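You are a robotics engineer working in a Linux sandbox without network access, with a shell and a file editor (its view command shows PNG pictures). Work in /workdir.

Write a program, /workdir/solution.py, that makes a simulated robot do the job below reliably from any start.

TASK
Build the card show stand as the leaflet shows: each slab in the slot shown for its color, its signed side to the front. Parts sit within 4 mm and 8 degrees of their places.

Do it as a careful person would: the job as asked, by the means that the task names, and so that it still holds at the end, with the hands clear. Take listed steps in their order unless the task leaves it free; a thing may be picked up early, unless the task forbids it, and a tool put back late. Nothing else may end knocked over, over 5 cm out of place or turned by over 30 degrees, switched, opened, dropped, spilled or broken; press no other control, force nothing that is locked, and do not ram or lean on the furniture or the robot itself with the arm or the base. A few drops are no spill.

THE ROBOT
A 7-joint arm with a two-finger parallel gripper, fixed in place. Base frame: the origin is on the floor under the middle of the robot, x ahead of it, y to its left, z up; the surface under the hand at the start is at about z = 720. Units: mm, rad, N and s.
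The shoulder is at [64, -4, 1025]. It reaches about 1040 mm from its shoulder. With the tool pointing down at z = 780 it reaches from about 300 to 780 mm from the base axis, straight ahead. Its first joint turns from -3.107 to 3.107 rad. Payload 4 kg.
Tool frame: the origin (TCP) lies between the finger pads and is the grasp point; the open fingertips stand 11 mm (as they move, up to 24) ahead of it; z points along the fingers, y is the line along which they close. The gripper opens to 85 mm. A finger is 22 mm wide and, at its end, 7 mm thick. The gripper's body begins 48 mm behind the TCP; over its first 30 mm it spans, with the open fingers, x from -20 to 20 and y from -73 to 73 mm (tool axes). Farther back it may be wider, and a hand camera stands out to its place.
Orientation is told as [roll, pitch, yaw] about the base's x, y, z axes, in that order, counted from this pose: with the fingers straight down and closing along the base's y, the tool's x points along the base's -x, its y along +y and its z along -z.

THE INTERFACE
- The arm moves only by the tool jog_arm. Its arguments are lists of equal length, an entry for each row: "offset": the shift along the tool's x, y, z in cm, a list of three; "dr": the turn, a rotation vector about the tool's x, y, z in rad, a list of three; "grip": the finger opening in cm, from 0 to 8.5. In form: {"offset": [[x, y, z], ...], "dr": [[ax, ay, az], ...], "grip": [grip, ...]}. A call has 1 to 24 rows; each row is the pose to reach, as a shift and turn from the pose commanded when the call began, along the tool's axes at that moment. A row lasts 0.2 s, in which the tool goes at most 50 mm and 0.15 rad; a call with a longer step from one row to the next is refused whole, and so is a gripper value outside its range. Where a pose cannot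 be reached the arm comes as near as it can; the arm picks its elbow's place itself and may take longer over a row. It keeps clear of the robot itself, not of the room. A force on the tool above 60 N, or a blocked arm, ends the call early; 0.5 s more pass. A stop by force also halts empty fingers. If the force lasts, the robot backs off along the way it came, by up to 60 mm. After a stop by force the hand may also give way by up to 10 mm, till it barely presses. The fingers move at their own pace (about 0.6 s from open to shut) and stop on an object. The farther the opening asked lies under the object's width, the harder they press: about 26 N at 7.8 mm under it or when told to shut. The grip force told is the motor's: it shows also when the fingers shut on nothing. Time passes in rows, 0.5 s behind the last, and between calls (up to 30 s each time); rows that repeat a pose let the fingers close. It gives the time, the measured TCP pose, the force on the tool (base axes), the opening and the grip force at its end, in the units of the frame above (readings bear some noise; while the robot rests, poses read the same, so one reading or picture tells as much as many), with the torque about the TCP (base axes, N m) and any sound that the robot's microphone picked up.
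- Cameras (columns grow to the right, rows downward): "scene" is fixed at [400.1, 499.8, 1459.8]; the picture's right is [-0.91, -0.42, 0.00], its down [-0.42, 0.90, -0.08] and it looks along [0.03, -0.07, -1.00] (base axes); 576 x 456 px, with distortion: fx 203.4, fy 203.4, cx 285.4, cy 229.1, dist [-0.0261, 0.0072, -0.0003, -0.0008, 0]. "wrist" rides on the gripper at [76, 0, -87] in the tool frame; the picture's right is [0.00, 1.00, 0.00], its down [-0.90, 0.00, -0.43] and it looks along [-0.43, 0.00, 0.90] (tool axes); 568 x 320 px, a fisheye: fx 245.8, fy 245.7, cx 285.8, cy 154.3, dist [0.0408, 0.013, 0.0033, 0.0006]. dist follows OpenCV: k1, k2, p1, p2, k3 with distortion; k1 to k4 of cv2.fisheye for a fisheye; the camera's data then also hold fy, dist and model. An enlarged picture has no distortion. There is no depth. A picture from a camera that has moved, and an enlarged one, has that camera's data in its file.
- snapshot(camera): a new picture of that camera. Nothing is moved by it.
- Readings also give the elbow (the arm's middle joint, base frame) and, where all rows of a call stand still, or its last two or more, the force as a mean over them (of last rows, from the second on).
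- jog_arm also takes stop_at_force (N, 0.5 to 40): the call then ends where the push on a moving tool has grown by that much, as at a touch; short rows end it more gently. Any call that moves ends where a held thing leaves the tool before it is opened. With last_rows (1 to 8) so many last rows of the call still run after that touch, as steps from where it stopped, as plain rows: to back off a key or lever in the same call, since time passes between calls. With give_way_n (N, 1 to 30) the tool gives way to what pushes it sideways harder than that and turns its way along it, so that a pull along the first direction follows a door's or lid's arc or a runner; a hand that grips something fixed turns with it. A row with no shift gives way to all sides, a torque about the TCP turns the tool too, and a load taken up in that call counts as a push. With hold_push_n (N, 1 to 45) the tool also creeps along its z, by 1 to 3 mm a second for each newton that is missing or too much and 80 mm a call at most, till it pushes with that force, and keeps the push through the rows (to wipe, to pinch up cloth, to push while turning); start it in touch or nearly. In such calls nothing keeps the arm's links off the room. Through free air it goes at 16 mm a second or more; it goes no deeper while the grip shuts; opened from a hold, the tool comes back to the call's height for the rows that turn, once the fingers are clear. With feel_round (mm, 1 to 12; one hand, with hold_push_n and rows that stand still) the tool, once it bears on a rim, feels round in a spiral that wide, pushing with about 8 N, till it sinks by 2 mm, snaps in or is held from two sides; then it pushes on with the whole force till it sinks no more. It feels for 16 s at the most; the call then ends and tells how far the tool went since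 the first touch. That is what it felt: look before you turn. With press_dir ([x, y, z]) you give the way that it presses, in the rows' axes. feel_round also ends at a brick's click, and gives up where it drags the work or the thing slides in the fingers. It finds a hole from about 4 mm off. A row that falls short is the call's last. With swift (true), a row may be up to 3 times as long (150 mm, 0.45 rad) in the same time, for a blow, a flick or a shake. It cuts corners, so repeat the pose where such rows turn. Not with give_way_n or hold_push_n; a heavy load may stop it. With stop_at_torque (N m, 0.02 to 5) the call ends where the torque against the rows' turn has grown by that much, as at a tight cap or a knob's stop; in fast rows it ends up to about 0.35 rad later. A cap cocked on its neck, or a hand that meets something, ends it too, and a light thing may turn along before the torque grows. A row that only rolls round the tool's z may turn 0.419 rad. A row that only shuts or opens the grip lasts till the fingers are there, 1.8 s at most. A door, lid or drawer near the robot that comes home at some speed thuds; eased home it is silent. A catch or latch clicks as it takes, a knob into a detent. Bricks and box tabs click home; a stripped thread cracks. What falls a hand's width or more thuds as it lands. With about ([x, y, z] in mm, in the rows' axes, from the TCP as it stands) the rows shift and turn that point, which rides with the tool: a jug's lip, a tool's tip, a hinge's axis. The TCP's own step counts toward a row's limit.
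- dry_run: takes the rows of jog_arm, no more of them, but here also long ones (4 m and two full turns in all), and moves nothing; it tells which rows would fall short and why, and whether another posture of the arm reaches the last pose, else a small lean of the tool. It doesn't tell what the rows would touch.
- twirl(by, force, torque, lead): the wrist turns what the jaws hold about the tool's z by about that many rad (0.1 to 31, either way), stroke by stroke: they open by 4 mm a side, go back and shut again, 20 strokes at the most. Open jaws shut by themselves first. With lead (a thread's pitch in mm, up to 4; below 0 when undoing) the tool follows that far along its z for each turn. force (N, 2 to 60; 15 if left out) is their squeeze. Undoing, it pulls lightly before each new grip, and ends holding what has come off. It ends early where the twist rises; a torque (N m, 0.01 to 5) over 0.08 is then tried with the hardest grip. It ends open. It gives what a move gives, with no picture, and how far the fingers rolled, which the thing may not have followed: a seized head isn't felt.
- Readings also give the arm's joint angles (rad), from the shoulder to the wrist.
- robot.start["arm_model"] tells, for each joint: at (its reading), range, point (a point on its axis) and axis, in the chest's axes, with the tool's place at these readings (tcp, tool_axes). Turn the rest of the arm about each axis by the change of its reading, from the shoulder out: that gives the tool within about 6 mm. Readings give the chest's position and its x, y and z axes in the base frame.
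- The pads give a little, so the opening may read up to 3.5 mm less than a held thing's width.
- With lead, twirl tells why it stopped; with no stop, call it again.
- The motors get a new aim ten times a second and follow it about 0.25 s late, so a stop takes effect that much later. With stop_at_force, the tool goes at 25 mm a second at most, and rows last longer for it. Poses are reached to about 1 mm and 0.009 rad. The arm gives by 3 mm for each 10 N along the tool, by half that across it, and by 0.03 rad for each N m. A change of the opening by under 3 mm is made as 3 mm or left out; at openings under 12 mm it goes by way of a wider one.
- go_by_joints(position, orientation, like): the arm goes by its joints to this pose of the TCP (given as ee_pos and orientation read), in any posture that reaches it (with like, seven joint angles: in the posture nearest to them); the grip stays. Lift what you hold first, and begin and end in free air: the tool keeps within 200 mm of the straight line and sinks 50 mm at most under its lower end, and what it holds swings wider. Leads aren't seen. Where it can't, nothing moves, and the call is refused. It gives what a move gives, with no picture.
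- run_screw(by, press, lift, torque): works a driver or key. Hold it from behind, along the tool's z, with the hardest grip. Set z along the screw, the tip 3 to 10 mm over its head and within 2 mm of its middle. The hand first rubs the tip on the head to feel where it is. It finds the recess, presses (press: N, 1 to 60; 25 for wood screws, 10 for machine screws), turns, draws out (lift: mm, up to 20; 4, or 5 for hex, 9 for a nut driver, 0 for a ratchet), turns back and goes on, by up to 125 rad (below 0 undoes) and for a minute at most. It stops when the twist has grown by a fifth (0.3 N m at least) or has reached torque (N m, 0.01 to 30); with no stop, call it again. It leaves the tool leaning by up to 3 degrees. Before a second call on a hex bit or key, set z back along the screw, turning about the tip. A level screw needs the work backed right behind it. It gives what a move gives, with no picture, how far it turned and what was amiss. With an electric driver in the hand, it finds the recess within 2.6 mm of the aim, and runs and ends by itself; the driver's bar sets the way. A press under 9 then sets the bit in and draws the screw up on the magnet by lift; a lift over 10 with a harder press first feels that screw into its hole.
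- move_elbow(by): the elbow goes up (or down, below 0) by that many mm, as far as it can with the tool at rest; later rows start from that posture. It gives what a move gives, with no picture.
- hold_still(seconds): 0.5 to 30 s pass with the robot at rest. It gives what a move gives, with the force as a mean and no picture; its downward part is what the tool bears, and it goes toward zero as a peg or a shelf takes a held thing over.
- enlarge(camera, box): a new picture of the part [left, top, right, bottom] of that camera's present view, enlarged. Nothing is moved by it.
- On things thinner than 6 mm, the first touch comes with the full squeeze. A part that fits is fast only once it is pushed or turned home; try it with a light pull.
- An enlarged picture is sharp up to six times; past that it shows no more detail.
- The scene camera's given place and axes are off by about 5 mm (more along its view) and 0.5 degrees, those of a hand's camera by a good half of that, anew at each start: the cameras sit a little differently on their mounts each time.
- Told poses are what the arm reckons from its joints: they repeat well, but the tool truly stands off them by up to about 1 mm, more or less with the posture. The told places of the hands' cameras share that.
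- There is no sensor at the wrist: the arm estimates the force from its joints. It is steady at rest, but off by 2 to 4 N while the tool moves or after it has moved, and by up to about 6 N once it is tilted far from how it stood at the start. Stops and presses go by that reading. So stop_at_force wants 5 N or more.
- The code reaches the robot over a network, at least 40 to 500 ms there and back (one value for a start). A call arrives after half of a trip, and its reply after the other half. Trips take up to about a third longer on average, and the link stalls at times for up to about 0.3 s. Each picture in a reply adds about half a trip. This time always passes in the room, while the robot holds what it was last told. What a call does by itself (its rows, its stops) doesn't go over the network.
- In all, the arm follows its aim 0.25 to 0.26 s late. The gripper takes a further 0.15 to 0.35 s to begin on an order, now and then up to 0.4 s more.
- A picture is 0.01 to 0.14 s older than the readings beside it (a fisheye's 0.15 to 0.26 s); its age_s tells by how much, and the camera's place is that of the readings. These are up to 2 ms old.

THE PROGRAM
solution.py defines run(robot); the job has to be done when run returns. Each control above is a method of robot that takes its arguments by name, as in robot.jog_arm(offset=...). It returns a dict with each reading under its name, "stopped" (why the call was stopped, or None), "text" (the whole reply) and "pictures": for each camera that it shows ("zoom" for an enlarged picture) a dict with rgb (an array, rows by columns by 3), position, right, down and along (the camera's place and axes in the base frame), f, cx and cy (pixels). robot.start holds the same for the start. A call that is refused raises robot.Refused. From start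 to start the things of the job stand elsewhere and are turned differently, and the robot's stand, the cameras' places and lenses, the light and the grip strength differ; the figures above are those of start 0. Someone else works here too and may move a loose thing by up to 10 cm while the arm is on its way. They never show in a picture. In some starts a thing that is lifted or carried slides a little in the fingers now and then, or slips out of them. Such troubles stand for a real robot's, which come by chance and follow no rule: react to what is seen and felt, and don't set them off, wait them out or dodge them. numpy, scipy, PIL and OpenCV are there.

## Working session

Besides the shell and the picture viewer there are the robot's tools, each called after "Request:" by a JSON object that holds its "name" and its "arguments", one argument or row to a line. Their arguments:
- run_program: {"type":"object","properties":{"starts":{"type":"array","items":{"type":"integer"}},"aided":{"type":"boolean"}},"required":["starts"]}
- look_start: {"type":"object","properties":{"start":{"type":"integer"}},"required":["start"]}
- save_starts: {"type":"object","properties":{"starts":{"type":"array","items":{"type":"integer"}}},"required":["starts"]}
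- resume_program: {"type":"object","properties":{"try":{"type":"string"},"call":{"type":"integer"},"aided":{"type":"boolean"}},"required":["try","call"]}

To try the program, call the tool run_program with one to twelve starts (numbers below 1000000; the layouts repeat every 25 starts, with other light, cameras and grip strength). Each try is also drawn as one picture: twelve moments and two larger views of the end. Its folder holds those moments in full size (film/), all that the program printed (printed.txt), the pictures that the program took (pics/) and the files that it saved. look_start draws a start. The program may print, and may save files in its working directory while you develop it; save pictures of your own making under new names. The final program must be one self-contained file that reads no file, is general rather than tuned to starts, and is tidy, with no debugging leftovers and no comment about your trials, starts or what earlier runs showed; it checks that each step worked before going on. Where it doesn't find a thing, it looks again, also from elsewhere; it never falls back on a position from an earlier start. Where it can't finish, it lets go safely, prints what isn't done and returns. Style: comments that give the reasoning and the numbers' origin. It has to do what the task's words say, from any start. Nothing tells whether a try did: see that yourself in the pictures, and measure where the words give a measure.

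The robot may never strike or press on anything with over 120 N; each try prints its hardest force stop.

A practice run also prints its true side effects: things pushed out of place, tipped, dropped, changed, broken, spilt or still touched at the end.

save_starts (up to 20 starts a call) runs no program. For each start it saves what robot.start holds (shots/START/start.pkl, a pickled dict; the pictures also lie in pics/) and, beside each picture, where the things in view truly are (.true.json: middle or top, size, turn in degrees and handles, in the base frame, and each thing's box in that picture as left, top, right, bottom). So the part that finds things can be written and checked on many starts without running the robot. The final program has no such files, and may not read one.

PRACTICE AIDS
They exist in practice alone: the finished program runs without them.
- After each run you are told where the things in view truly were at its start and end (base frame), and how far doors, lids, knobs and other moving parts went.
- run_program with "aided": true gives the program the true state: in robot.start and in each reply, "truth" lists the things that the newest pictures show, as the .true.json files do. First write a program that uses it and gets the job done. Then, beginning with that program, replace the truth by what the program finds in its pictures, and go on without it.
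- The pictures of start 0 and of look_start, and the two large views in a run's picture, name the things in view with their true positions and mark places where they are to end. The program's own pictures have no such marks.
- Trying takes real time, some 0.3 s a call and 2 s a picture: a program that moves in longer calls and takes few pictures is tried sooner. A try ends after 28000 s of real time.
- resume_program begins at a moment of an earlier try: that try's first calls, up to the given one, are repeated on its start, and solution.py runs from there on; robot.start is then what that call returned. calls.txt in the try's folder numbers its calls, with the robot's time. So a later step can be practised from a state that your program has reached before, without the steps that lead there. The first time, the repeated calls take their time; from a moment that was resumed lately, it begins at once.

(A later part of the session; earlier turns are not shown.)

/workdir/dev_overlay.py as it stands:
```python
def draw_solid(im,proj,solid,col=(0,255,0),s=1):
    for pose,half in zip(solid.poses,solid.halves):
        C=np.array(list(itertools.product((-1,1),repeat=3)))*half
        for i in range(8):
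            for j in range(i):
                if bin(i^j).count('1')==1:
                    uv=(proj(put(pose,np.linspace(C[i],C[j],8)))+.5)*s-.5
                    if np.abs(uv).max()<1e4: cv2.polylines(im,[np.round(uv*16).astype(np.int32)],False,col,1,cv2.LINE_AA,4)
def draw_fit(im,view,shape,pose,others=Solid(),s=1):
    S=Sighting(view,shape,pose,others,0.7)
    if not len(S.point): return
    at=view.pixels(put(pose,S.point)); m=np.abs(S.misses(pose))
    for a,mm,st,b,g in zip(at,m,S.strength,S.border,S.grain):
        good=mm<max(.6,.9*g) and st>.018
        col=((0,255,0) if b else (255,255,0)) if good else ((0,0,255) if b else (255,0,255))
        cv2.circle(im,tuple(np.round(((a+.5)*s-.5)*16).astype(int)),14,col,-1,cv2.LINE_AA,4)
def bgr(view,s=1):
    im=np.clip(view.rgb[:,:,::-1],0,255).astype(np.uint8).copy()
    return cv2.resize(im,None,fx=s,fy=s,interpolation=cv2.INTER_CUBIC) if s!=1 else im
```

```bash
cd /workdir && sed -n 1,360p src/f_build.py
```

```text
# ----------------------------------------------------------------------------
# Keeping track of where everything is
# ----------------------------------------------------------------------------
WIDE = (126, 0, 445, 319)         # the largest square of the hand camera's picture


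def camera_at(eye, yaw, tilt):
    """The tool's pose that brings the camera there."""
    tool = tool_at((0, 0, 0), yaw, tilt)
    return shifted(tool, eye - put(tool, CAMERA_AT))


def facing(point, distance, yaw, tilt):
    """The tool's pose that has a point in the middle of the picture's free upper part."""
    sight = tool_at((0, 0, 0), yaw, tilt)[:3, :3] @ unit(np.array([-0.17, 0, 1]))
    return camera_at(point - sight * distance, yaw, tilt)


def best_fit(*fits):
    return max(fits, key=lambda f: f[1])


def leanings(shape, pose):
    """Where a part that stands in a slot may be: a slab may lean by 0.1 rad either way."""
    if shape.kind != "slab" or not upright(pose):
        return [pose]
    return [frame(pose[:3, 3], Z * heading(pose[:3, 0])) @ frame(turn=X * a)
            for a in np.linspace(-0.1, 0.1, 9)]


class Bench:
    """The arm and the things round it, with all the looking that they take."""

    def __init__(self, robot):
        self.arm = Arm(robot)
        self.base, self.parts = kit()
        self.rack, self.foam = Part("rack", rack_shape()), Part("foam", foam_shape())
        self.held, self.grasp = None, None
        self.calibrated = False

    def known(self, *leaving_out):
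        """All things whose place is known, but for the one in the hand."""
        return [part for part in [self.base, self.rack, self.foam] + self.parts
                if part.pose is not None and part is not self.held and part not in leaving_out]

    def room(self, *leaving_out):
        return sum((part.solid() for part in self.known(*leaving_out)), Solid())

    def load(self):
        """The held part in the tool's axes."""
        return self.held.shape.solid.at(inv(self.grasp)) if self.held else Solid()

    def tip(self):
        """The point that leads the way, in the tool's axes."""
        return put(inv(self.grasp), self.held.shape.tip) if self.held else fingertip(self.arm.opening)

    def hiding(self, view, *leaving_out):
        return self.room(*leaving_out) + self.load().at(view.tool)

    def stand(self):
        """The wooden parts that are built so far, and their shape as a whole."""
        members = [p for p in [self.base] + self.parts if p.built and p.shape.kind != "slab"]
        return members, assembly([(p.shape, inv(self.base.pose) @ p.pose) for p in members])

    def move_stand(self, pose):
        move = pose @ inv(self.base.pose)
        for part in [self.base] + [p for p in self.parts if p.built]:
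            part.pose = move @ part.pose

    def ways_to(self, goal):
        arm = self.arm
        moving = hand(arm.width if self.held else arm.opening) + self.load()
        return route(arm.aim, goal, moving, self.tip(), self.room(), arm.joints)

    def travel(self, goal):
        self.arm.go(*self.ways_to(within_reach(goal, self.tip(), STRETCH)))

    # --- looking round -------------------------------------------------------
    def sweep(self, bearings, side):
        """Pictures of the table within reach, from above everything on it (leaflet: 985)."""
        if abs(bearings[-1] - np.degrees(heading(self.arm.pose[:3, 3]))) < np.ptp(bearings) / 2:
            bearings = bearings[::-1]
        views = []
        for bearing in np.radians(bearings):
            eye = np.array([620 * np.cos(bearing), 620 * np.sin(bearing), 1185])
            self.travel(camera_at(eye, bearing + np.pi + side * np.pi / 2, 0.2))
            views.append(self.arm.look(box=WIDE))
        if self.arm.gain is None:
            self.arm.gain = np.median([view.balance() for view in views], axis=0)
        for view in views:
            view.gain = self.arm.gain
        return views

    def views_round(self, points, count, room):
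        """Pictures of these points from different sides, each with as free a view as can be."""
        middle, options = points.mean(0), []
        for yaw, tilt, far in itertools.product(np.arange(16) * np.pi / 8,
                                                (-0.45, -0.15, 0.17, 0.5, 0.8), (320, 400)):
            tool = facing(middle, far, yaw, tilt)
            eye = put(tool, CAMERA_AT)
            if strain(tool) < np.inf and hand(FULL_OPEN).at(tool).gap(room) >= 30:
                cost = strain(tool) + 1.5 * room.hides(eye, points).mean() + far / 500
                options.append((cost, unit(middle - eye), tool))
        chosen = []
        while options and len(chosen) < count:
            chosen.append(min(options, key=lambda o: o[0] - min(
                [0.7] + [norm(o[1] - other[1]) for other in chosen])))
            options = [o for o in options if norm(o[1] - chosen[-1][1]) > 0.25]
        self.arm.opening, views = FULL_OPEN, []
        margin = 30 * np.array([X, Y, -X, -Y])
        for _, _, tool in sorted(chosen, key=lambda o: posture(o[2])[2]):
            self.travel(tool)
            views.append(self.arm.look((points[:, None] + margin).reshape(-1, 3)))
        return views

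    def find_stand(self, views):
        """Finds the base, with what is built on it. Returns whether it was found."""
        if self.base.pose is None:
            found = find(views, self.base.shape, Solid())
            self.base.pose = found[0] if found else None
            return bool(found)
        members, stand = self.stand()
        others = self.room(*members)
        pose = fit(views, stand, self.base.pose, resting(3, 0.02, 0.2), others, reach=4)[0]
        good, total = borne_out(views, stand, pose, others)
        found = [pose] if good > 0.6 * total else find(views, stand, Solid(), 1, pose[:3, 3])
        if found:
            self.move_stand(found[0])
        return bool(found)

    def calibrate(self):
        """Finds how the hand camera really sits, from the base's edges seen from six sides.

        Its told pose is out by some 3 mm and 0.3 degrees, far more than the joints' play.
        """
        base, views, poses = self.base, [], []
        first = np.sign(posture(self.arm.pose)[2])
        for turn, tilt in ((2.2, 0.2), (1.1, 0.2), (0, -0.25), (0, 0.55), (-1.1, 0.0), (-2.2, 0.2)):
            middle = base.pose[:3, 3]
            self.travel(facing(middle, 340, heading(middle) + np.pi + first * turn, tilt))
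            view = self.arm.look(base.solid().dots())
            pose = climb(view, base.shape, base.pose, resting(12, 0.06, 0))[0]
            pose, mark = fit([view], base.shape, pose, [4, 4, 4, 0.01, 0.01, 0.02])
            if mark < 0.7:
                raise Trouble("the base is not where it was")
            views.append(view)
            poses.append(pose)
        seen = [Sighting(view, base.shape, pose, Solid(), 1.0) for view, pose in zip(views, poses)]

        def misses(values):
            mount, pose = frame(values[:3], values[3:6]), base.pose @ frame(values[6:9], values[9:12])
            return np.concatenate([s.misses(pose, shifted(s.view.pose @ mount, slack))
                                   for s, slack in zip(seen, values[12:].reshape(-1, 3))])

        # Unknowns: the mount, the base's pose, and the arm's own error at each view.
        prior = np.r_[[4] * 3, [0.01] * 3, 6, 6, 1.5, 0.002, 0.002, 0.03, [0.25] * 3 * len(views)]
        values = np.zeros(len(prior))
        for tolerance in (30, 3, 0.7):
            values = solve(misses, seen, prior, values, tolerance)
        if np.abs(values[12:]).max() > 1.5 or np.median(np.abs(misses(values))) > 0.3:
            raise Trouble("the views of the base do not agree")
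        self.arm.mount = self.arm.mount @ frame(values[:3], values[3:6])
        base.pose = base.pose @ frame(values[6:9], values[9:12])
        self.calibrated = True

    def forget(self, part):
        part.pose, part.built = None, False

    def check_parts(self, views):
        """Forgets the places of those things that the pictures do not show there."""
        for part in self.known(self.base):
            shape, others = part.shape, self.room(part)
            poses = leanings(shape, part.pose) if part.built else [part.pose]
            pose = best_fit(*(fit(views, shape, pose, resting(0.5 if part.built else 1.5, 0.01, 0.2), others)
                              for pose in poses))[0]
            good, total = borne_out(views, shape, pose, others, False)
            if total > 25 and good < 0.45 * total:
                self.forget(part)
            elif shape.kind == "slab" and total > 25:
                part.pose = pose

    def find_standing(self, views):
        """Looks for missing parts that stand as in the kit, and for the blocks that bear them."""
        lost = [part for part in self.parts if part.pose is None]
        for shape in dict.fromkeys(part.shape for part in lost):
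            alike = [part for part in lost if part.shape is shape]
            # The nearer one first: it would be in the way of the other.
            found = find(views, shape, self.room(), len(alike))
            for part, pose in zip(alike, sorted(found, key=lambda pose: norm(pose[:2, 3]))):
                part.pose, part.side_known = pose, shape.kind != "slab"
        for tray in (self.rack, self.foam):
            places = [part.pose[:3, 3] for part in self.parts if part.pose is not None and not part.built
                      and (part.shape.kind == "slab") == (tray is self.rack)]
            if tray.pose is None:
                found = find(views, tray.shape, self.room(), 1, np.median(places, 0) if places else None)
                tray.pose = found[0] if found else None

    def find_fallen(self, part, views, around):
        """Looks for a part that may lie in any way: first in these views, then from close by."""
        shape, room, wrong = part.shape, self.room(), Solid()
        alike = sum((p.solid() for p in self.known() if p.shape.colour == shape.colour), Solid())
        holes = sum((Solid(p.shape.holes).at(p.pose) for p in self.known()), Solid())
        for _ in range(2):
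            pose, mark = hunt(views, shape, room + wrong, alike, holes, around, 450)
            if mark < 0.2:
                return
            close = self.views_round(shape.solid.at(pose).dots()[::8], 4, room)
            middle = put(pose, shape.core)
            pose, mark = hunt(close, shape, room, alike, holes, middle, 160)
            if mark > 0.5:
                part.pose, part.side_known = pose, shape.kind != "slab"
                return self.read_label(part, close)
            wrong += Solid([(frame(middle), (50, 50, 25))])

    def read_label(self, part, views):
        """Names a slab's pose so that its signed side is -y, if the views tell."""
        if part.pose is not None and not part.side_known:
            votes = sum(signed_side(view, part.shape, part.pose, self.room(part)) for view in views)
            part.side_known = votes != 0
            if votes < 0:
                part.pose = part.pose @ frame(turn=Z * np.pi)

    def read_labels(self):
        """Looks at the slabs' faces at a slant, to learn which side is signed."""
        for part, tilt in itertools.product(self.parts, (0.85, 1.1)):
            if part.side_known or part.pose is None:
                continue
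            top, normal = put(part.pose, part.shape.core + Z * CAP / 2), part.pose[:3, 1]
            if upright(part.pose):
                # From the robot's side, with the camera on the hand's far side, looking outward.
                outward = normal * np.sign(normal @ top)
                self.travel(facing(top + outward * 40, 300, heading(-outward), tilt))
                views = [self.arm.look(box=(166, 0, 406, 240))]
            else:
                views = self.views_round(part.solid().dots()[::8], 3, self.room(part))
            for slab in self.parts:
                self.read_label(slab, views)

    def note_built(self, part):
        """Counts a part as built if it sits in its joint, the right way round."""
        if part.pose is not None and part.side_known and all(p.built for p in part.needs):
            for turn in part.seat.turns:
                off = part.offset(part.pose @ turn)
                if norm(off[:3, 3]) < 3 and norm(turn_of(off)) < 0.14:
                    part.pose, part.built = part.pose @ turn, True

    def survey(self, around):
        """Finds the stand and all parts; where one is missing, looks again from elsewhere.

        around: where a missing part is most likely to be.
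        """
        views, stand_found = [], False
        self.arm.opening = FULL_OPEN
        for bearings, side in ((np.arange(0, 76, 15), 1), (np.arange(-22, 100, 15), -1)):
            views += self.sweep(bearings, side)
            if not stand_found:
                stand_found = self.find_stand(views)
                if not stand_found:
                    continue
                if not self.calibrated:
                    self.calibrate()
                for view in views:
                    view.pose = view.tool @ self.arm.mount
                self.check_parts(views)
            self.find_standing(views)
            for part in self.parts:
                if part.pose is None and (around is not None or side < 0):
                    self.find_fallen(part, views, self.base.pose[:3, 3] if around is None else around)
            if all(part.pose is not None for part in self.parts):
                break
        if not stand_found:
            raise Trouble("the base is not to be seen")
        self.read_labels()
        for part in self.parts:
            self.note_built(part)

    # --- looking closely -----------------------------------------------------
    def see_loose(self, part):
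        """Measures a part that is about to be picked up. Returns whether it had shifted."""
        shape, before = part.shape, part.pose
        view, others, prior = self.arm.look(part.solid().dots()), self.room(part), resting(2.5, 0.05, 0.3)
        pose, mark = fit([view], shape, before, prior, others, reach=3.0)
        if mark < 0.8:
            near = [climb(view, shape, before, resting(12, 0.2, 0), others)[0]]
            pose, mark = best_fit((pose, mark), *(fit([view], shape, guess, prior, others)
                                                  for guess in near + leanings(shape, before)))
        if mark < 0.6:
            self.forget(part)
            raise Trouble(f"the {part.name} is not where it was")
        part.pose = pose
        return stride(before, pose, 5.0, 0.07) > 1

    def see_stand(self, view):
        """Measures the stand anew: the arm's reckoning changes a little with its posture."""
        members, stand = self.stand()
        others, pose = self.hiding(view, *members), self.base.pose
        if len(visible(view, stand, pose, others)[0]) < 20:
            return
        pose, mark = fit([view], stand, pose, resting(1.5, 0.008, 0.4), others)
        if mark < 0.7:
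            near = climb(view, stand, self.base.pose, resting(15, 0.1, 0), others)[0]
            pose, mark = best_fit((pose, mark), fit([view], stand, near, resting(2, 0.02), others))
        if mark < 0.55:
            raise Trouble("the stand is not where it was")
        self.move_stand(pose)

    def see_held(self, view):
        """Measures how the part sits in the fingers. Returns whether it has slid.

        Seen end-on, its pitch is hard to tell. But its weight can only draw it downward
        between the pads, so that way is searched first.
        """
        shape, others, pose = self.held.shape, self.room(), view.tool @ inv(self.grasp)
        pivot = self.grasp @ frame(fingertip(self.arm.width) - Z * 8)
        down = unit(-view.tool[2, :3] * (X + Z))
        tries = []
        for slide in np.arange(0, 28, 1.5):
            prior = [*np.hypot([0.12, 0.3, 0.12], down * (1.5 if slide else 0.3)), 0.001, 0.001, 0.002]
            found, mark = fit([view], shape, shifted(pose, view.tool[:3, :3] @ down * slide),
                              prior, others, pivot, 1.2)
            tries.append((found, mark - 0.04 * (slide > 0) - 0.002 * slide))
            if slide == 0 and mark > 0.88:
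                break
        found, mark = best_fit(*tries)
        if mark < 0.7:
            # It may have swivelled, or be held by so little that it leans between the pads.
            loose = [2, 0.3, 2, 0.01, 0.03, 0.002]
            near = [climb(view, shape, start, spread, others, pivot)[0] for start, spread in (
                (pose, [20, 0, 20, 0, 0.3, 0]), (found, [3, 0, 5, 0.06, 0.08, 0]), (pose, [2, 0, 2, 0, 0.8, 0]))]
            free, better = best_fit(*(fit([view], shape, guess, loose, others, pivot) for guess in near))
            if better > mark + 0.1:
                found, mark = free, better - 0.1
        if mark < 0.55:
            raise Trouble(f"the {self.held.name} is not in the hand as it was")
        self.grasp = inv(found) @ view.tool
        return stride(pose, found, 2.0, 0.02) > 1

    def see_joint(self, seat, *more_points):
        """One picture of the held part and its seat, so that the camera's errors cancel.

        Returns whether either had shifted.
        """
        before, carrier = seat.pose(), seat.carrier
        around = put(before, self.held.shape.tip + Z * seat.depth) + 55 * np.array([X, Y, -X, -Y])
        view = self.arm.look(np.vstack([put(self.arm.pose, self.load().dots()), around, *more_points]))
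        slid = self.see_held(view)
        if carrier.built:
            self.see_stand(view)
        if carrier is not self.base and seat.depth:
            prior = resting(0.4, 0.003, 0.3) if carrier.built else resting(1.5, 0.01, 0.3)
            carrier.pose = fit([view], carrier.shape, carrier.pose, prior, self.hiding(view, carrier),
                               reach=1.5 if carrier.built else 2.5)[0]
        return slid or stride(before, seat.pose(), 3.0, 0.02) > 1

    def see_built(self, part, view):
        """Measures a part in the stand. Returns its pose, and the mark that the view gives it."""
        shape, target, others = part.shape, part.seat.pose(), self.room(part)
        pivot, lean = frame(shape.tip), 0.02 if shape.kind == "post" else 0.1
```

```bash
cd /workdir && sed -n 361,700p src/f_build.py; cat dev_trace.py dev_log.py dev_drop.py
```

```text
        pose, mark = best_fit(*(fit([view], shape, guess, [0.7, 0.5, 0.5, 0.015, 0.005, 0.01], others, pivot, 2.0)
                                for guess in leanings(shape, target)))
        if mark < 0.75:
            near = climb(view, shape, shifted(target, Z * 8), [2, 2, 12, 1.5 * lean, 0.06, 0.02],
                         others, pivot)[0]
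            high, better = fit([view], shape, near, [0.7, 0.7, 4, lean, 0.02, 0.01], others, pivot)
            if better > mark + 0.1:
                return high, better
        return pose, mark


# ----------------------------------------------------------------------------
# The job
# ----------------------------------------------------------------------------
# Where a blocked part is tried next, along and across its joint, in mm.
PECKS = ((0, 0), (0, 0), (0.9, 0), (-0.9, 0), (0, 0.9), (0, -0.9), (1.8, 0), (-1.8, 0))
ATTEMPTS = 8              # grips on one part; turning a fallen one round takes up to three
TROUBLES = 25


class Builder(Bench):
    def __init__(self, robot):
        super().__init__(robot)
        self.failed = []          # tool poses at which a grip did not work out
        self.setbacks = 0         # with the present grip

    def seat_lists(self, part, to_stand=True):
        """Where a part can go, best first: in the stand, or where it can be taken anew."""
        shape = part.shape
        loose = sum((p.solid() for p in self.known(part) if not p.built and p.seat.carrier), Solid())

        def free(seats):
            return [seat for seat in seats if shape.solid.at(seat.pose()).gap(loose) > LEAST_GAP]

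        def plain(*turns):
            tops = [top for top in (self.foam, self.base) if top.pose is not None]
            return plain_seats(shape, [frame(turn=t * np.pi / 2) for t in turns], tops, self.room(part))

        if to_stand:
            yield free([part.seat])
        if shape.kind == "slab" and self.rack.pose is not None:
            yield free([Seat(self.rack, frame((x, y, -RACK_DEEP)), spins(2), RACK_DEEP) for x, y in RACK_SLOTS])
        yield plain(*{"slab": [X, -X], "post": [X], "rail": [0 * X]}[shape.kind])
        if shape.kind == "rail":
            yield plain(Y, -Y)        # stood on its end, it can be laid down on any side

    def pick(self, part):
        arm = self.arm
        part.attempts += 1
        for _ in range(3):
            grip = plan_grip(part, self.seat_lists(part), self.room(part), self.failed)
            arm.opening, tip = grip.opening, fingertip(grip.opening)
            self.failed.append(part.pose @ grip.grasp)
            self.travel(straight(part.pose @ grip.grasp, tip, grip.approach)(1))
            if not self.see_loose(part):
                break
        outside = arm.aim
        try:
            self.close_on(part, grip)
        except Trouble:
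            arm.grip(grip.opening)
            arm.feel(line(arm.aim, outside), 25)
            raise
        # The pads centre the part and square it; the rest of its pose stays as it was seen.
        slip = inv(grip.grasp) @ inv(part.pose) @ arm.pose
        self.grasp = grip.grasp @ frame(slip[:3, 3] * (X + Z), turn_of(slip) * Y)
        self.held, self.setbacks, part.built = part, 0, False
        self.failed.pop()
        for shift in grip.shifts:
            if not arm.feel(line(arm.aim, shifted(arm.aim, shift)), 18):
                raise Trouble(f"the {part.name} does not come out")

    def close_on(self, part, grip):
        """Feels its way round the part, with one more look just short of it, and grips it."""
        arm, tip = self.arm, fingertip(grip.opening)
        for start, end in ((1, 0.2), (0.2, 0)):
            way = straight(part.pose @ grip.grasp, tip, grip.approach)
            arm.go(line(arm.aim, way(start)))
            arm.settle(tip, put(way(start), tip))
            # A touch in the last 2 mm is with what the part lies on.
            if not arm.feel(stretch(way, start, end), 12) and norm(put(arm.pose, tip) - put(way(0), tip)) > 2:
                raise Trouble(f"the fingers met something on the way to the {part.name}")
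            if end and self.see_loose(part):
                raise Trouble(f"the {part.name} has shifted")
        arm.settle(tip, put(way(0), tip))
        arm.grip(0)
        if not -3.5 < arm.width - width_of(part.shape, grip.grasp) < 1.5:
            raise Trouble(f"the fingers missed the {part.name}")

    def best_placing(self):
        part = self.held
        for seats in self.seat_lists(part, self.setbacks < 2):
            placing = cheapest(placings(part, seats, self.grasp, self.room()))[1]
            if placing:
                return placing
        self.setbacks += 3
        raise Trouble(f"the {part.name} can't be put in as it is held")

    def carry(self):
        """Brings the held part over its seat, with a look from above before coming down."""
        arm = self.arm
        for _ in range(5):
            placing = self.best_placing()
            arm.go(*self.ways_to(placing.pose(-40) @ self.grasp)[:2])
            if self.see_joint(placing.seat, placing.seat.carrier.solid().dots()):
                continue
            hover, tip = placing.pose(-HOVER) @ self.grasp, self.tip()
            rise = put(arm.aim, tip)[2] - put(hover, tip)[2]
            way = column(hover, tip, rise)
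            arm.go(line(arm.aim, way(1)), stretch(way, 1, 25 / rise))
            # Should the part have slid since, it touches early.
            if arm.feel(stretch(way, 25 / rise, 0), 10):
                return placing
            arm.go(column(arm.aim, tip, 25))
        raise Trouble(f"the {self.held.name} keeps shifting")

    def insert(self, placing):
        """Feels the part into its seat; where it bears on the rim, looks and tries again.

        Returns False if the part or the seat has shifted so that the way needs planning anew.
        """
        arm, tip = self.arm, self.held.shape.tip
        for peck in PECKS:
            if self.see_joint(placing.seat):
                return False
            aside = placing.seat.pose()[:3, :2] @ peck
            over, inside = shifted(placing.pose(-2.5), aside), placing.pose(placing.depth)
            arm.go(line(arm.aim, over @ self.grasp))
            arm.settle(self.tip(), put(over, tip))
            # On a plain top it goes on until it touches.
            way = put(inside, tip) + aside - put(over, tip) - Z * 6 * (not placing.depth)
            start = arm.aim
            arm.feel(line(start, shifted(start, way)), 7, step=2.0)
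            self.check_grip()
            if put(arm.pose, self.tip())[2] < put(inside, tip)[2] + max(0.45 * placing.depth, 2):
                return True
            arm.go(line(arm.aim, shifted(start, Z * (HOVER - 2.5))))
        raise Trouble(f"the {self.held.name} does not go in")

    def check_grip(self):
        if self.arm.width < width_of(self.held.shape, self.grasp) - 3.5:
            raise Trouble(f"the {self.held.name} slipped out of the fingers")

    def release(self, placing):
        arm, part = self.arm, self.held
        drift = (arm.pose - placing.pose(placing.depth) @ self.grasp)[:3, 3] * (X + Y)
        parting = shifted(placing.parting(self.grasp), drift)
        arm.grip(placing.opening)
        self.held, part.pose = None, placing.seat.pose()
        if placing.seat is not part.seat:
            part.pose = part.pose @ placing.spin
        if placing.guided:
            arm.follow(samples(line(arm.aim, parting), 4.0, 0.03)[1:])
        arm.go(column(arm.aim, self.tip(), LOOK_RISE))

    def deliver(self):
        """Puts the held part in the stand, or else down where it can be taken in a better way."""
        part = self.held
        for _ in range(4):
            placing = self.carry()
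            if self.insert(placing):
                break
        else:
            raise Trouble(f"the {part.name} keeps shifting")
        self.release(placing)
        if placing.seat is part.seat:
            view = self.arm.look(part.solid().dots())
            self.see_stand(view)
            part.pose, mark = self.see_built(part, view)
            self.note_built(part)
            if mark < 0.55 or not part.built:
                self.forget(part)
                raise Trouble(f"the {part.name} is not in its place")

    def set_down(self):
        """Lowers what the fingers hold, however it sits there, on a free top, and lets go."""
        arm, room = self.arm, self.room()
        spots = [put(top.pose, (x, y, 0)) for top in (self.foam, self.base) if top.pose is not None
                 for x in (-60, 0, 60) for y in (-40, 0, 40)]
        tools = [tool_at(spot + Z * 90, yaw) for spot in spots for yaw in np.arange(8) * np.pi / 4]
        moving = hand(FULL_OPEN) + self.load()
        # The most room round the hand and the part's foot, at the least strain.
        tool = min(tools, key=lambda t: strain(t) - min(
            room.distance(t[:3, 3] - Z * np.array([[0], [30]])).min(),
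            moving.at(shifted(t, Z * 70)).gap(room, 60)) / 30)
        self.travel(shifted(tool, Z * 110))
        arm.feel(column(arm.aim, fingertip(0), tool[2, 3] - 64 - arm.aim[2, 3]), 7, step=4.0)
        arm.grip(arm.width + 20)

    def straighten(self, part):
        """Stands a leaning slab upright: the parted fingers take its top and guide it over the slot."""
        arm, room, opened = self.arm, self.room(part), hand(STRADDLE)
        tip, target = fingertip(STRADDLE), part.seat.pose()
        top = Z * (SLAB_HIGH - 7)
        lean = put(part.pose, top) - put(target, top)

        def work_out(first, last):
            return squeeze(room, (line(first, last), opened), (column(first, tip, 110), opened),
                           (column(last, tip, 110), opened)), (first, last)

        options = []
        for yaw, tilt, roll in itertools.product((0, np.pi), np.arange(-3, 4) / 5, (0, 0.09, -0.09, 0.17, 0.25)):
            tool = target @ frame(top, X * roll) @ tool_at((0, 0, 0), yaw, tilt) @ frame(-tip)
            # It rests on the finger toward which it leans, 2.75 mm off their middle.
            first, last = shifted(tool, lean), shifted(tool, -1.8 * unit(lean))
            options.append((abs(tilt) + 2 * abs(roll) + strain(first, last),
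                            functools.partial(work_out, first, last)))
        poses = cheapest(options)[1]
        if poses is None:
            self.forget(part)
            raise Trouble(f"the {part.name} leans and can't be reached")
        arm.opening, way = STRADDLE, column(poses[0], tip, 20)
        self.travel(way(1))
        arm.settle(tip, put(way(1), tip))
        if arm.feel(stretch(way, 1, 0), 8):
            arm.follow(samples(line(arm.aim, poses[1]), 2.0, 0.03)[1:], rest=4)
        arm.go(column(arm.aim, tip, LOOK_RISE))

    def inspect(self):
        """Looks the finished stand over. Returns the slabs that lean by over 1.7 degrees.

        That much puts a slab's top 4 mm and its middle 2 mm off its place.
        """
        slabs = [part for part in self.parts if part.shape.kind == "slab"]
        caps = np.vstack([put(part.seat.pose(), part.shape.core + np.outer([-40, 0, 40], X)) for part in slabs])
        seen = {part: [] for part in slabs}
        for view in self.views_round(caps + Z * 16, 2, self.room()):
            self.see_stand(view)
            for part in slabs:
                pose, mark = self.see_built(part, view)
                seen[part].append((part.offset(pose), mark))
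        for part in slabs:
            off, mark = best_fit(*seen[part])
            part.pose, part.built = part.seat.pose() @ off, False
            self.note_built(part)
            if mark < 0.55 or not part.built:
                self.forget(part)
                raise Trouble(f"the {part.name} is not in its place")
        return [part for part in slabs if norm(turn_of(part.offset())[:2]) > 0.03]

    def recover(self):
        """Gets clear after a step that did not work out. Returns where things may have fallen.

        Returns None where the part is still well held and another try is due.
        """
        arm, part = self.arm, self.held
        around = put(arm.pose, self.tip())
        arm.grip(arm.opening)
        if part and arm.width < 2:
            self.held = None
            self.forget(part)
        arm.feel(column(arm.aim, self.tip(), 40), 25, step=10.0)
        if self.held:
            self.setbacks += 1
            if self.setbacks < 4 and arm.width > width_of(part.shape, self.grasp) - 3.5:
                return None
            self.set_down()
            around, self.held = put(arm.pose, self.tip()), None
            self.forget(part)
        arm.go(column(arm.aim, self.tip(), max(1000 - arm.aim[2, 3], 0)))
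        return around

    def next_part(self):
        """The leaflet's next part; a later one only where that can't be had."""
        for part in self.parts:
            if (not part.built and part.pose is not None and part.side_known
                    and part.attempts < ATTEMPTS and all(p.built for p in part.needs)):
                return part
        return None

    def work(self):
        """Builds on until all is done or a step does not work out."""
        while self.held or self.next_part():
            if not self.held:
                self.pick(self.next_part())
            self.deliver()
        if all(part.built for part in self.parts):
            for _ in range(4):
                leaning = self.inspect()
                if not leaning:
                    return []
                for part in leaning:
                    self.straighten(part)
            return leaning
        return [part for part in self.parts if not part.built]

    def build(self):
        """Returns the parts that are not in their places."""
        troubled = False
        for _ in range(TROUBLES):
            try:
                around = self.recover() if troubled else None
                if not self.held:
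                    self.survey(around)
                return self.work()
            except Trouble as trouble:
                print(f"Trying again: {trouble}.")
                troubled = True
        return [part for part in self.parts if not part.built] or self.parts

    def leave(self):
        """Lets go of anything still held and lifts the hand clear."""
        if self.held:
            self.set_down()
            self.held = None
        self.arm.go(column(self.arm.aim, self.tip(), max(1080 - self.arm.aim[2, 3], 0)))


def run(robot):
    builder = Builder(robot)
    missing = builder.build()
    try:
        builder.leave()
    except Trouble as trouble:
        print(f"The hand may not be clear: {trouble}.")
    if missing:
        print("Not done:", ", ".join(part.name for part in missing))
    else:
        print("The stand is built.")
import os,sys,traceback
_robot=None; _depth=[0]; _pic=[0]
_tf=open('trace.txt','w')
def _say(*a,loud=False):
    print('%5.0f #%d'%(_robot.last['time'],_robot.n),*a,flush=True,file=_tf)
    if loud: print('%5.0f #%d'%(_robot.last['time'],_robot.n),*a,flush=True)
_fit=fit; _fits=[]
def fit(views,shape,pose,prior,others=Solid(),pivot=None,reach=2.5):
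    r=_fit(views,shape,pose,prior,others,pivot,reach)
    if len(views)==1: _fits.append((views[0],shape,r[0],others,r[1],pose))
    return r
def _dump(tag):
    seen={}
    for v,sh,p,o,m,p0 in sorted(_fits,key=lambda f:f[4]): seen.setdefault(id(v),(v,{}))[1][sh.kind+sh.colour]=(sh,p,o)
    for v,d in seen.values():
        im=bgr(v)
        for sh,p,o in d.values(): draw_fit(im,v,sh,p,o)
        cv2.putText(im,'%d %s'%(_robot.n,tag),(4,560),0,.6,(255,255,255),2)
        cv2.imwrite('ov_%03d_%s.jpg'%(_robot.n,tag),im)
def _rel(a,b):
    d=inv(a)@b; return '%s %s'%(np.round(d[:3,3],1),np.round(turn_of(d)*1000).astype(int))
def _wrap(cls,name,after=None,pics=False):
    if not hasattr(cls,name): return
    f=getattr(cls,name)
    def g(self,*a,**k):
        if pics: _fits.clear()
        pre=dict(grasp=getattr(self,'grasp',None),base=self.base.pose if hasattr(self,'base') else None,pose=getattr(a[0],'pose',None) if a else None,t=_time.process_time(),held=self.held,n=len(_fits))
        try: r=f(self,*a,**k)
        except Trouble as e:
            if not getattr(e,'told',0): _say('TROUBLE in',name,e,_marks(),'w',_robot.last['width'],'F',_robot.last['force'],(_robot.last['stopped'] or '')[:40],loud=True); e.told=1
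            if pics: _dump(name)
            raise
        if after:
            t=after(self,r,pre,*a)
            if t: _say(name,t,_marks() if pics else '','cpu %.0f'%(_time.process_time()-pre['t']))
        if pics: _dump(name)
        return r
    setattr(cls,name,g)
def _marks():
    d={}
    for f in _fits: d[f[1].kind[0]+f[1].colour[:2]]=max(d.get(f[1].kind[0]+f[1].colour[:2],0),round(float(f[4]),2))
    return ' '.join('%s:%.2f'%kv for kv in d.items())
def _pp(q): return '%s:%s'%(q.name[:2]+q.shape.kind[0],None if q.pose is None else '%.0f,%.0f,%.0f/%.0f/%.0f%s'%(*put(q.pose,q.shape.middle),np.degrees(heading(q.pose[:3,0])),np.degrees(np.arccos(min(1,q.pose[2,2]))),'' if q.side_known else '?'))
def _state(s,tag):
    pickle.dump(dict(n=_robot.n,mount=s.arm.mount,gain=s.arm.gain,grasp=s.grasp,held=s.held and s.held.name,poses={p.name:(p.pose,p.built) for p in [s.base,s.rack,s.foam]+s.parts}),open('state_%03d_%s.pkl'%(_robot.n,tag),'wb'))
def _prewrap(name):
    f=getattr(Builder,name)
    def g(self,*a,**k): _state(self,name); return f(self,*a,**k)
    setattr(Builder,name,g)
for _n in ('pick','carry','find_fallen','see_joint','survey','inspect','see_loose'): _prewrap(_n)
_wrap(Builder,'calibrate',lambda s,r,p:'%s base %s %.1f'%(np.round(s.arm.mount[:3,3],1),s.base.pose[:3,3],np.degrees(heading(s.base.pose[:3,0]))),True)
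_wrap(Builder,'survey',lambda s,r,p,*a:' '.join(_pp(q) for q in [s.rack,s.foam]+s.parts if not q.built))
_wrap(Builder,'check_parts',lambda s,r,p,*a:'lost: '+', '.join(q.name for q in [s.rack,s.foam]+s.parts if q.pose is None))
_wrap(Builder,'find_standing',lambda s,r,p,*a:'lost: '+', '.join(q.name for q in [s.rack,s.foam]+s.parts if q.pose is None))
_wrap(Builder,'find_fallen',lambda s,r,p,part,*a:_pp(part))
_wrap(Builder,'read_labels',None,True)
_wrap(Builder,'see_loose',lambda s,r,p,part,*a:part.name+' '+_rel(p['pose'],part.pose),True)
_wrap(Builder,'see_joint',lambda s,r,p,*a:'held %s stand %s'%(_rel(np.eye(4),p['grasp']@inv(s.grasp)),_rel(p['base'],s.base.pose)),True)
_wrap(Builder,'see_built',lambda s,r,p,part,*a:'%s %s'%(part.name,_rel(part.seat.pose(),r[0])),True)
_wrap(Builder,'pick',lambda s,r,p,part,*a:'%s w %.1f at %s tool z %s q %s'%(part.name,s.arm.width,np.round(put(s.grasp,fingertip(s.arm.width))),s.grasp[:3,2],np.array(posture(s.arm.pose))))
_wrap(Builder,'carry',lambda s,r,p,*a:'to %s roll %.2f/%.2f depth %.1f down %.2f q %s j %s'%('stand' if r.seat is s.held.seat else r.seat.carrier.name+'!',r.roll,r.last_roll,r.depth,-s.arm.pose[2,2],np.array(posture(s.arm.pose)),np.array(s.arm.joints)[[2,5,6]]))
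_wrap(Builder,'insert',lambda s,r,p,pl,*a:'%s off %s F %s %s'%(r,np.round(put(inv(pl.pose(pl.depth))@s.arm.pose@inv(s.grasp),pl.shape.tip)-pl.shape.tip,1),s.arm.force,(s.arm.stopped or '')[:20]))
_wrap(Builder,'straighten',lambda s,r,p,part,*a:part.name)
_wrap(Builder,'set_down',lambda s,r,p,*a:'at %s'%s.arm.pose[:3,3])
_wrap(Builder,'inspect',lambda s,r,p,*a:' '.join('%s:%.0f'%(q.name[:3],1000*turn_of(q.offset())[0]) for q in s.parts[6:]))
for _n in ('release','deliver','recover'): _wrap(Builder,_n)
_hunt=hunt
def hunt(views,shape,*a):
    p,m=_hunt(views,shape,*a); _say('  hunt',shape.kind,shape.colour,None if p is None else (put(p,shape.middle),p[:3,2]),'%.2f'%m)
    if p is not None:
        ims=[bgr(v) for v in views[:12]]
        for im,v in zip(ims,views): draw_solid(im,v.pixels,shape.solid.at(p))
        cv2.imwrite('ov_%03d_hunt.jpg'%_robot.n,np.hstack([cv2.resize(im,(400,400),interpolation=cv2.INTER_AREA) for im in ims]))
    return p,m
_plan_grip=plan_grip
def plan_grip(part,*a):
    t=_time.process_time(); g=_plan_grip(part,*a)
    if _time.process_time()-t>4 or not upright(part.pose): _say('  plan',part.name,'open %.0f'%g.opening,g.approach,g.shifts,'down %.2f'%-(part.pose@g.grasp)[2,2],'cpu %.0f'%(_time.process_time()-t))
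    return g
_follow=Arm.follow
def follow(self,poses,rest=2,**o):
    ok=_follow(self,poses,rest,**o)
    if not ok: _say('  cut short',(self.stopped or '')[:60],'F',self.force,'w',self.width,_rel(poses[-1],self.pose),[l for l in _robot.last['text'].split('\n') if 'reach' in l or 'ound' in l])
    return ok
Arm.follow=follow
_run=run
def run(robot):
    global _robot
    _robot=Logged(robot); t=_time.time()
    try: _run(_robot)
    except Exception: _say(traceback.format_exc(),loud=True)
    _say('done, real %.0f s, cpu %.0f s'%(_time.time()-t,_time.process_time()),loud=True)
import pickle, time as _time
np.set_printoptions(precision=2,suppress=True,linewidth=160)
class Logged:
    """dev: records all calls"""
    def __init__(s,robot):
        s.r=robot; s.start=robot.start; s.Refused=robot.Refused; s.f=open('calls.pkl','wb'); s.n=0; s.truth=robot.start.get('truth'); s.last=robot.start; s.put('start',{},robot.start)
    def put(s,name,kw,rep):
        rep=dict(rep); pics={}
        for k,p in rep.get('pictures',{}).items():
            p=dict(p); p['rgb']=cv2.imencode('.png',p['rgb'])[1].tobytes(); pics[k]=p
        rep['pictures']=pics
        pickle.dump((name,kw,rep),s.f); s.f.flush()
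    def __getattr__(s,name):
        def call(**kw):
            rep=getattr(s.r,name)(**kw); s.n+=1; s.put(name,kw,rep)
            if rep.get('truth'): s.truth=rep['truth']
            if 'ee_pos' in rep: s.last=rep
            return rep
        return call
def read_log(path):
    out=[]
    with open(path,'rb') as f:
        while True:
            try: name,kw,rep=pickle.load(f)
            except EOFError: return out
            for p in rep['pictures'].values(): p['rgb']=cv2.imdecode(np.frombuffer(p['rgb'],np.uint8),1)
            out.append((name,kw,rep))

def viewpoint(point, sight, distance, near):
    """The tool's pose from which the camera sees a point along this line of sight."""
    ahead=unit(np.array([-0.3,0,1.])); options=[]
    for yaw in np.arange(0,2*np.pi,np.pi/6):
        tool=tool_at((0,0,0),yaw); a=tool[:3,:3]@ahead; ax=np.cross(a,sight)
        tool=frame(turn=unit(ax)*np.arctan2(norm(ax),a@sight))@tool
        tool=shifted(tool,point-sight*distance-put(tool,CAMERA_AT))
        options.append((strain(tool)+0.15*abs(posture(tool)[2]-posture(near)[2])+1+tool[2,2],tool))
    return min(options,key=lambda o:o[0])
def drop_views(self,point):
    self.arm.opening=FULL_OPEN
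    out=unit(point*(X+Y)); side=np.cross(Z,out)
    for lean in (0.1*out,0.7*out,0.6*side+0.15*out,-0.6*side+0.15*out,-0.45*out):
        c,tool=viewpoint(point,unit(lean-Z),430,self.arm.aim)
        if c<np.inf:
            try: self.travel(tool)
            except Trouble as e: _say('view failed',e); continue
            self.arm.look(point+170*np.array([X,Y,-X,-Y])); _say('dropview')
def dev_drop(self,part,rng):
    self.pick(part); placing=self.best_placing(part)
    ways=self.ways_to(placing.pose(-HOVER)@self.grasp)
    poses=[pose for way in ways if stride(way(0),way(1),0.02,1e-4)>1 for pose in samples(way,40.0,0.14,eased=True)[1:]]
    k=int(rng.integers(1,len(poses)-2)); arm=self.arm
    if k>12: arm.follow(poses[:k-10],rest=0); poses=poses[k-10:]; k=10
    P=poses[:k+4]; steps=inv(arm.aim)@np.array(P)
    arm.read(arm.robot.jog_arm(offset=(steps[:,:3,3]/10).tolist(),dr=[turn_of(s).tolist() for s in steps],grip=[0]*(k-1)+[(part.shape.width+12)/10]*(len(P)-k+1)))
    arm.aim=arm.pose; arm.opening=part.shape.width+12
    at=put(poses[k],self.tip()); self.held=None; part.pose=None
    _say('DROP',part.name,np.round(at))
    arm.go(column(arm.aim,self.tip(),max(10,1080-arm.aim[2,3])))
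    drop_views(self,np.r_[at[:2],770])
    pickle.dump(dict(n=_robot.n,name=part.name,at=at,mount=arm.mount,gain=arm.gain,poses={p.name:(p.pose,p.built) for p in [self.base]+self.parts}),open('drop_%03d.pkl'%_robot.n,'wb'))
def build(self):
    self.calibrated=False; self.survey()
    rng=np.random.default_rng(int(abs(self.base.pose[0,3])*1000))
    first=int(rng.choice([0,1,2,3,4,5,6,6,6,6,6,6,6,6]))
    for k,part in enumerate(self.parts):
        if first<6 and k>=first:
            if k<6: dev_drop(self,part,rng)
        elif k>=6 and rng.random()<0.55: dev_drop(self,part,rng)
        else: self.add(part)
Builder.build=build
```

```bash
cd /workdir && cat ed.py lib.py build.py; ls runs; ls runs/016* | head -30; ls runs/014*/* | head -40; cat truthsum.py; cat montage.py
```

```text
def sub(path,old,new,n=1):
    s=open(path).read(); assert s.count(old)>=1,(path,old)
    if n==1: assert s.count(old)==1,(path,old,s.count(old))
    open(path,'w').write(s.replace(old,new))
def cut(path,start,end,new=''):
    s=open(path).read(); i=s.index(start); j=s.index(end,i) if end else len(s)
    open(path,'w').write(s[:i]+new+s[j:])
A,B,C,D,E_,F=['/workdir/src/'+n+'.py' for n in ('a_geom','b_parts','c_vision','d_motion','e_plan','f_build')]
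import glob,json,time,sys
for f in sorted(glob.glob('/workdir/src/*.py'))+['/workdir/dev_overlay.py','/workdir/dev_log.py']: exec(compile(open(f).read(),f,'exec'))
def toolof(r): return frame(r['ee_pos'],Rotation.from_euler('xyz',r['orientation']).as_rotvec())@DOWN
def views_of(run,mount=np.eye(4)):
    V=[]
    for n,kw,r in read_log(f'/workdir/runs/{run}/calls.pkl'):
        if 'ee_pos' in r: last=r
        if 'zoom' in r['pictures']: V.append(View(r['pictures']['zoom'],mount,toolof(last),last['width']))
    return V
def truth_of(run):
    s=int(run.split('start')[1])%25
    T={}
    for c in ['scene','wrist']:
        for t in json.load(open(f'/workdir/shots/{s}/pics/000_{c}.true.json'))['things']: T[(t['name'],tuple(t['centre']))]=t
    return list(T.values())
import sys,glob
parts=sorted(glob.glob('/workdir/src/*.py'))
s=''.join(open(p).read() for p in parts)
for extra in sys.argv[1:]: s+='\n\n'+open(extra).read()
open('/workdir/solution.py','w').write(s)
compile(s,'solution.py','exec'); print(len(s.splitlines()),'lines')
002_start1
003_start1
004_start0
004_start10
004_start2
004_start3
004_start4
004_start5
004_start6
004_start7
004_start8
005_start0
006_start0
007_start0
008_start0
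009_start0
010_start5
011_start5
012_start4
013_start1
013_start3
013_start32
013_start4
013_start59
014_start0
014_start1
015_start10
015_start11
015_start2
015_start3
015_start4
015_start5
015_start6
015_start7
015_start8
015_start9
016_start25
016_start26
016_start27
016_start28
016_start29
016_start30
016_start31
016_start32
016_start33
016_start34
016_start35
016_start36
runs/016_start25:
calls.pkl
calls.txt
film
film.png
ov_024_calibrate.jpg
ov_027_read_labels.jpg
ov_030_see_loose.jpg
ov_039_see_joint.jpg
ov_041_see_joint.jpg
ov_048_see_joint.jpg
ov_055_see_joint.jpg
ov_062_see_joint.jpg
ov_069_see_joint.jpg
ov_077_see_built.jpg
pics
printed.txt
solution.py
trace.txt

runs/016_start26:
calls.pkl
calls.txt
drop_219.pkl
drop_236.pkl
drop_257.pkl
drop_277.pkl
film
film.png
ov_024_calibrate.jpg
runs/014_start0/calls.pkl
runs/014_start0/calls.txt
runs/014_start0/film.png
runs/014_start0/ov_024_calibrate.jpg
runs/014_start0/ov_027_read_labels.jpg
runs/014_start0/ov_030_see_loose.jpg
runs/014_start0/ov_039_see_joint.jpg
runs/014_start0/ov_041_see_joint.jpg
runs/014_start0/ov_049_see_built.jpg
runs/014_start0/ov_052_see_loose.jpg
runs/014_start0/ov_062_see_joint.jpg
runs/014_start0/ov_064_see_joint.jpg
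runs/014_start0/ov_070_see_built.jpg
runs/014_start0/ov_073_see_loose.jpg
runs/014_start0/ov_083_see_joint.jpg
runs/014_start0/ov_085_see_joint.jpg
runs/014_start0/ov_093_see_built.jpg
runs/014_start0/ov_096_see_loose.jpg
runs/014_start0/ov_105_see_joint.jpg
runs/014_start0/ov_107_see_joint.jpg
runs/014_start0/ov_115_see_built.jpg
runs/014_start0/ov_119_see_loose.jpg
runs/014_start0/ov_128_see_joint.jpg
runs/014_start0/ov_130_see_joint.jpg
runs/014_start0/ov_136_see_built.jpg
runs/014_start0/ov_139_see_loose.jpg
runs/014_start0/ov_149_see_joint.jpg
runs/014_start0/ov_151_see_joint.jpg
runs/014_start0/ov_158_see_built.jpg
runs/014_start0/ov_160_see_loose.jpg
runs/014_start0/ov_169_see_joint.jpg
runs/014_start0/ov_171_see_joint.jpg
runs/014_start0/ov_180_see_built.jpg
runs/014_start0/ov_182_see_loose.jpg
runs/014_start0/ov_191_see_joint.jpg
runs/014_start0/ov_193_see_joint.jpg
runs/014_start0/ov_202_see_built.jpg
runs/014_start0/ov_205_see_loose.jpg
runs/014_start0/ov_215_see_joint.jpg
runs/014_start0/ov_217_see_joint.jpg
import json,pickle,numpy as np,sys,glob
for s in sorted(int(x.split('/')[1]) for x in glob.glob('shots/*')):
    d=pickle.load(open(f'shots/{s}/start.pkl','rb'))
    T={}
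    for c in ['scene','wrist']:
        for t in json.load(open(f'shots/{s}/pics/000_{c}.true.json'))['things']:
            T[(t['name'],tuple(t['centre']))]=t
    print('START',s,d['ee_pos'],d['orientation'],d['chest position'],np.round(d['joint angles'],2), 'cam',d['pictures']['scene']['position'],d['pictures']['scene']['f'],d['pictures']['scene']['rgb'].shape,d['pictures']['wrist']['f'])
    for t in T.values():
        if t['name'] not in ('autograph slab','short post','tall post','slotted rail'): print('   ',t['name'],t['centre'],t.get('size'),t.get('yaw'),t.get('foot_top_z'))
    print('    slabs',[(t['centre'][:2],t['yaw']) for t in T.values() if t['name']=='autograph slab'])
    print('    posts',[(t['centre'],t['size'][2]) for t in T.values() if 'post' in t['name']])
    print('    rails',[(t['centre'],t['yaw'],t['size']) for t in T.values() if 'rail' in t['name']])
import sys, cv2, numpy as np
out=sys.argv[1]; cols=int(sys.argv[2]); fs=sys.argv[3:]
ims=[cv2.imread(f) for f in fs]
h=max(i.shape[0] for i in ims); w=max(i.shape[1] for i in ims)
rows=(len(ims)+cols-1)//cols
M=np.zeros((rows*h,cols*w,3),np.uint8)
for k,i in enumerate(ims):
    M[k//cols*h:k//cols*h+i.shape[0],k%cols*w:k%cols*w+i.shape[1]]=i
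cv2.imwrite(out,M)
```

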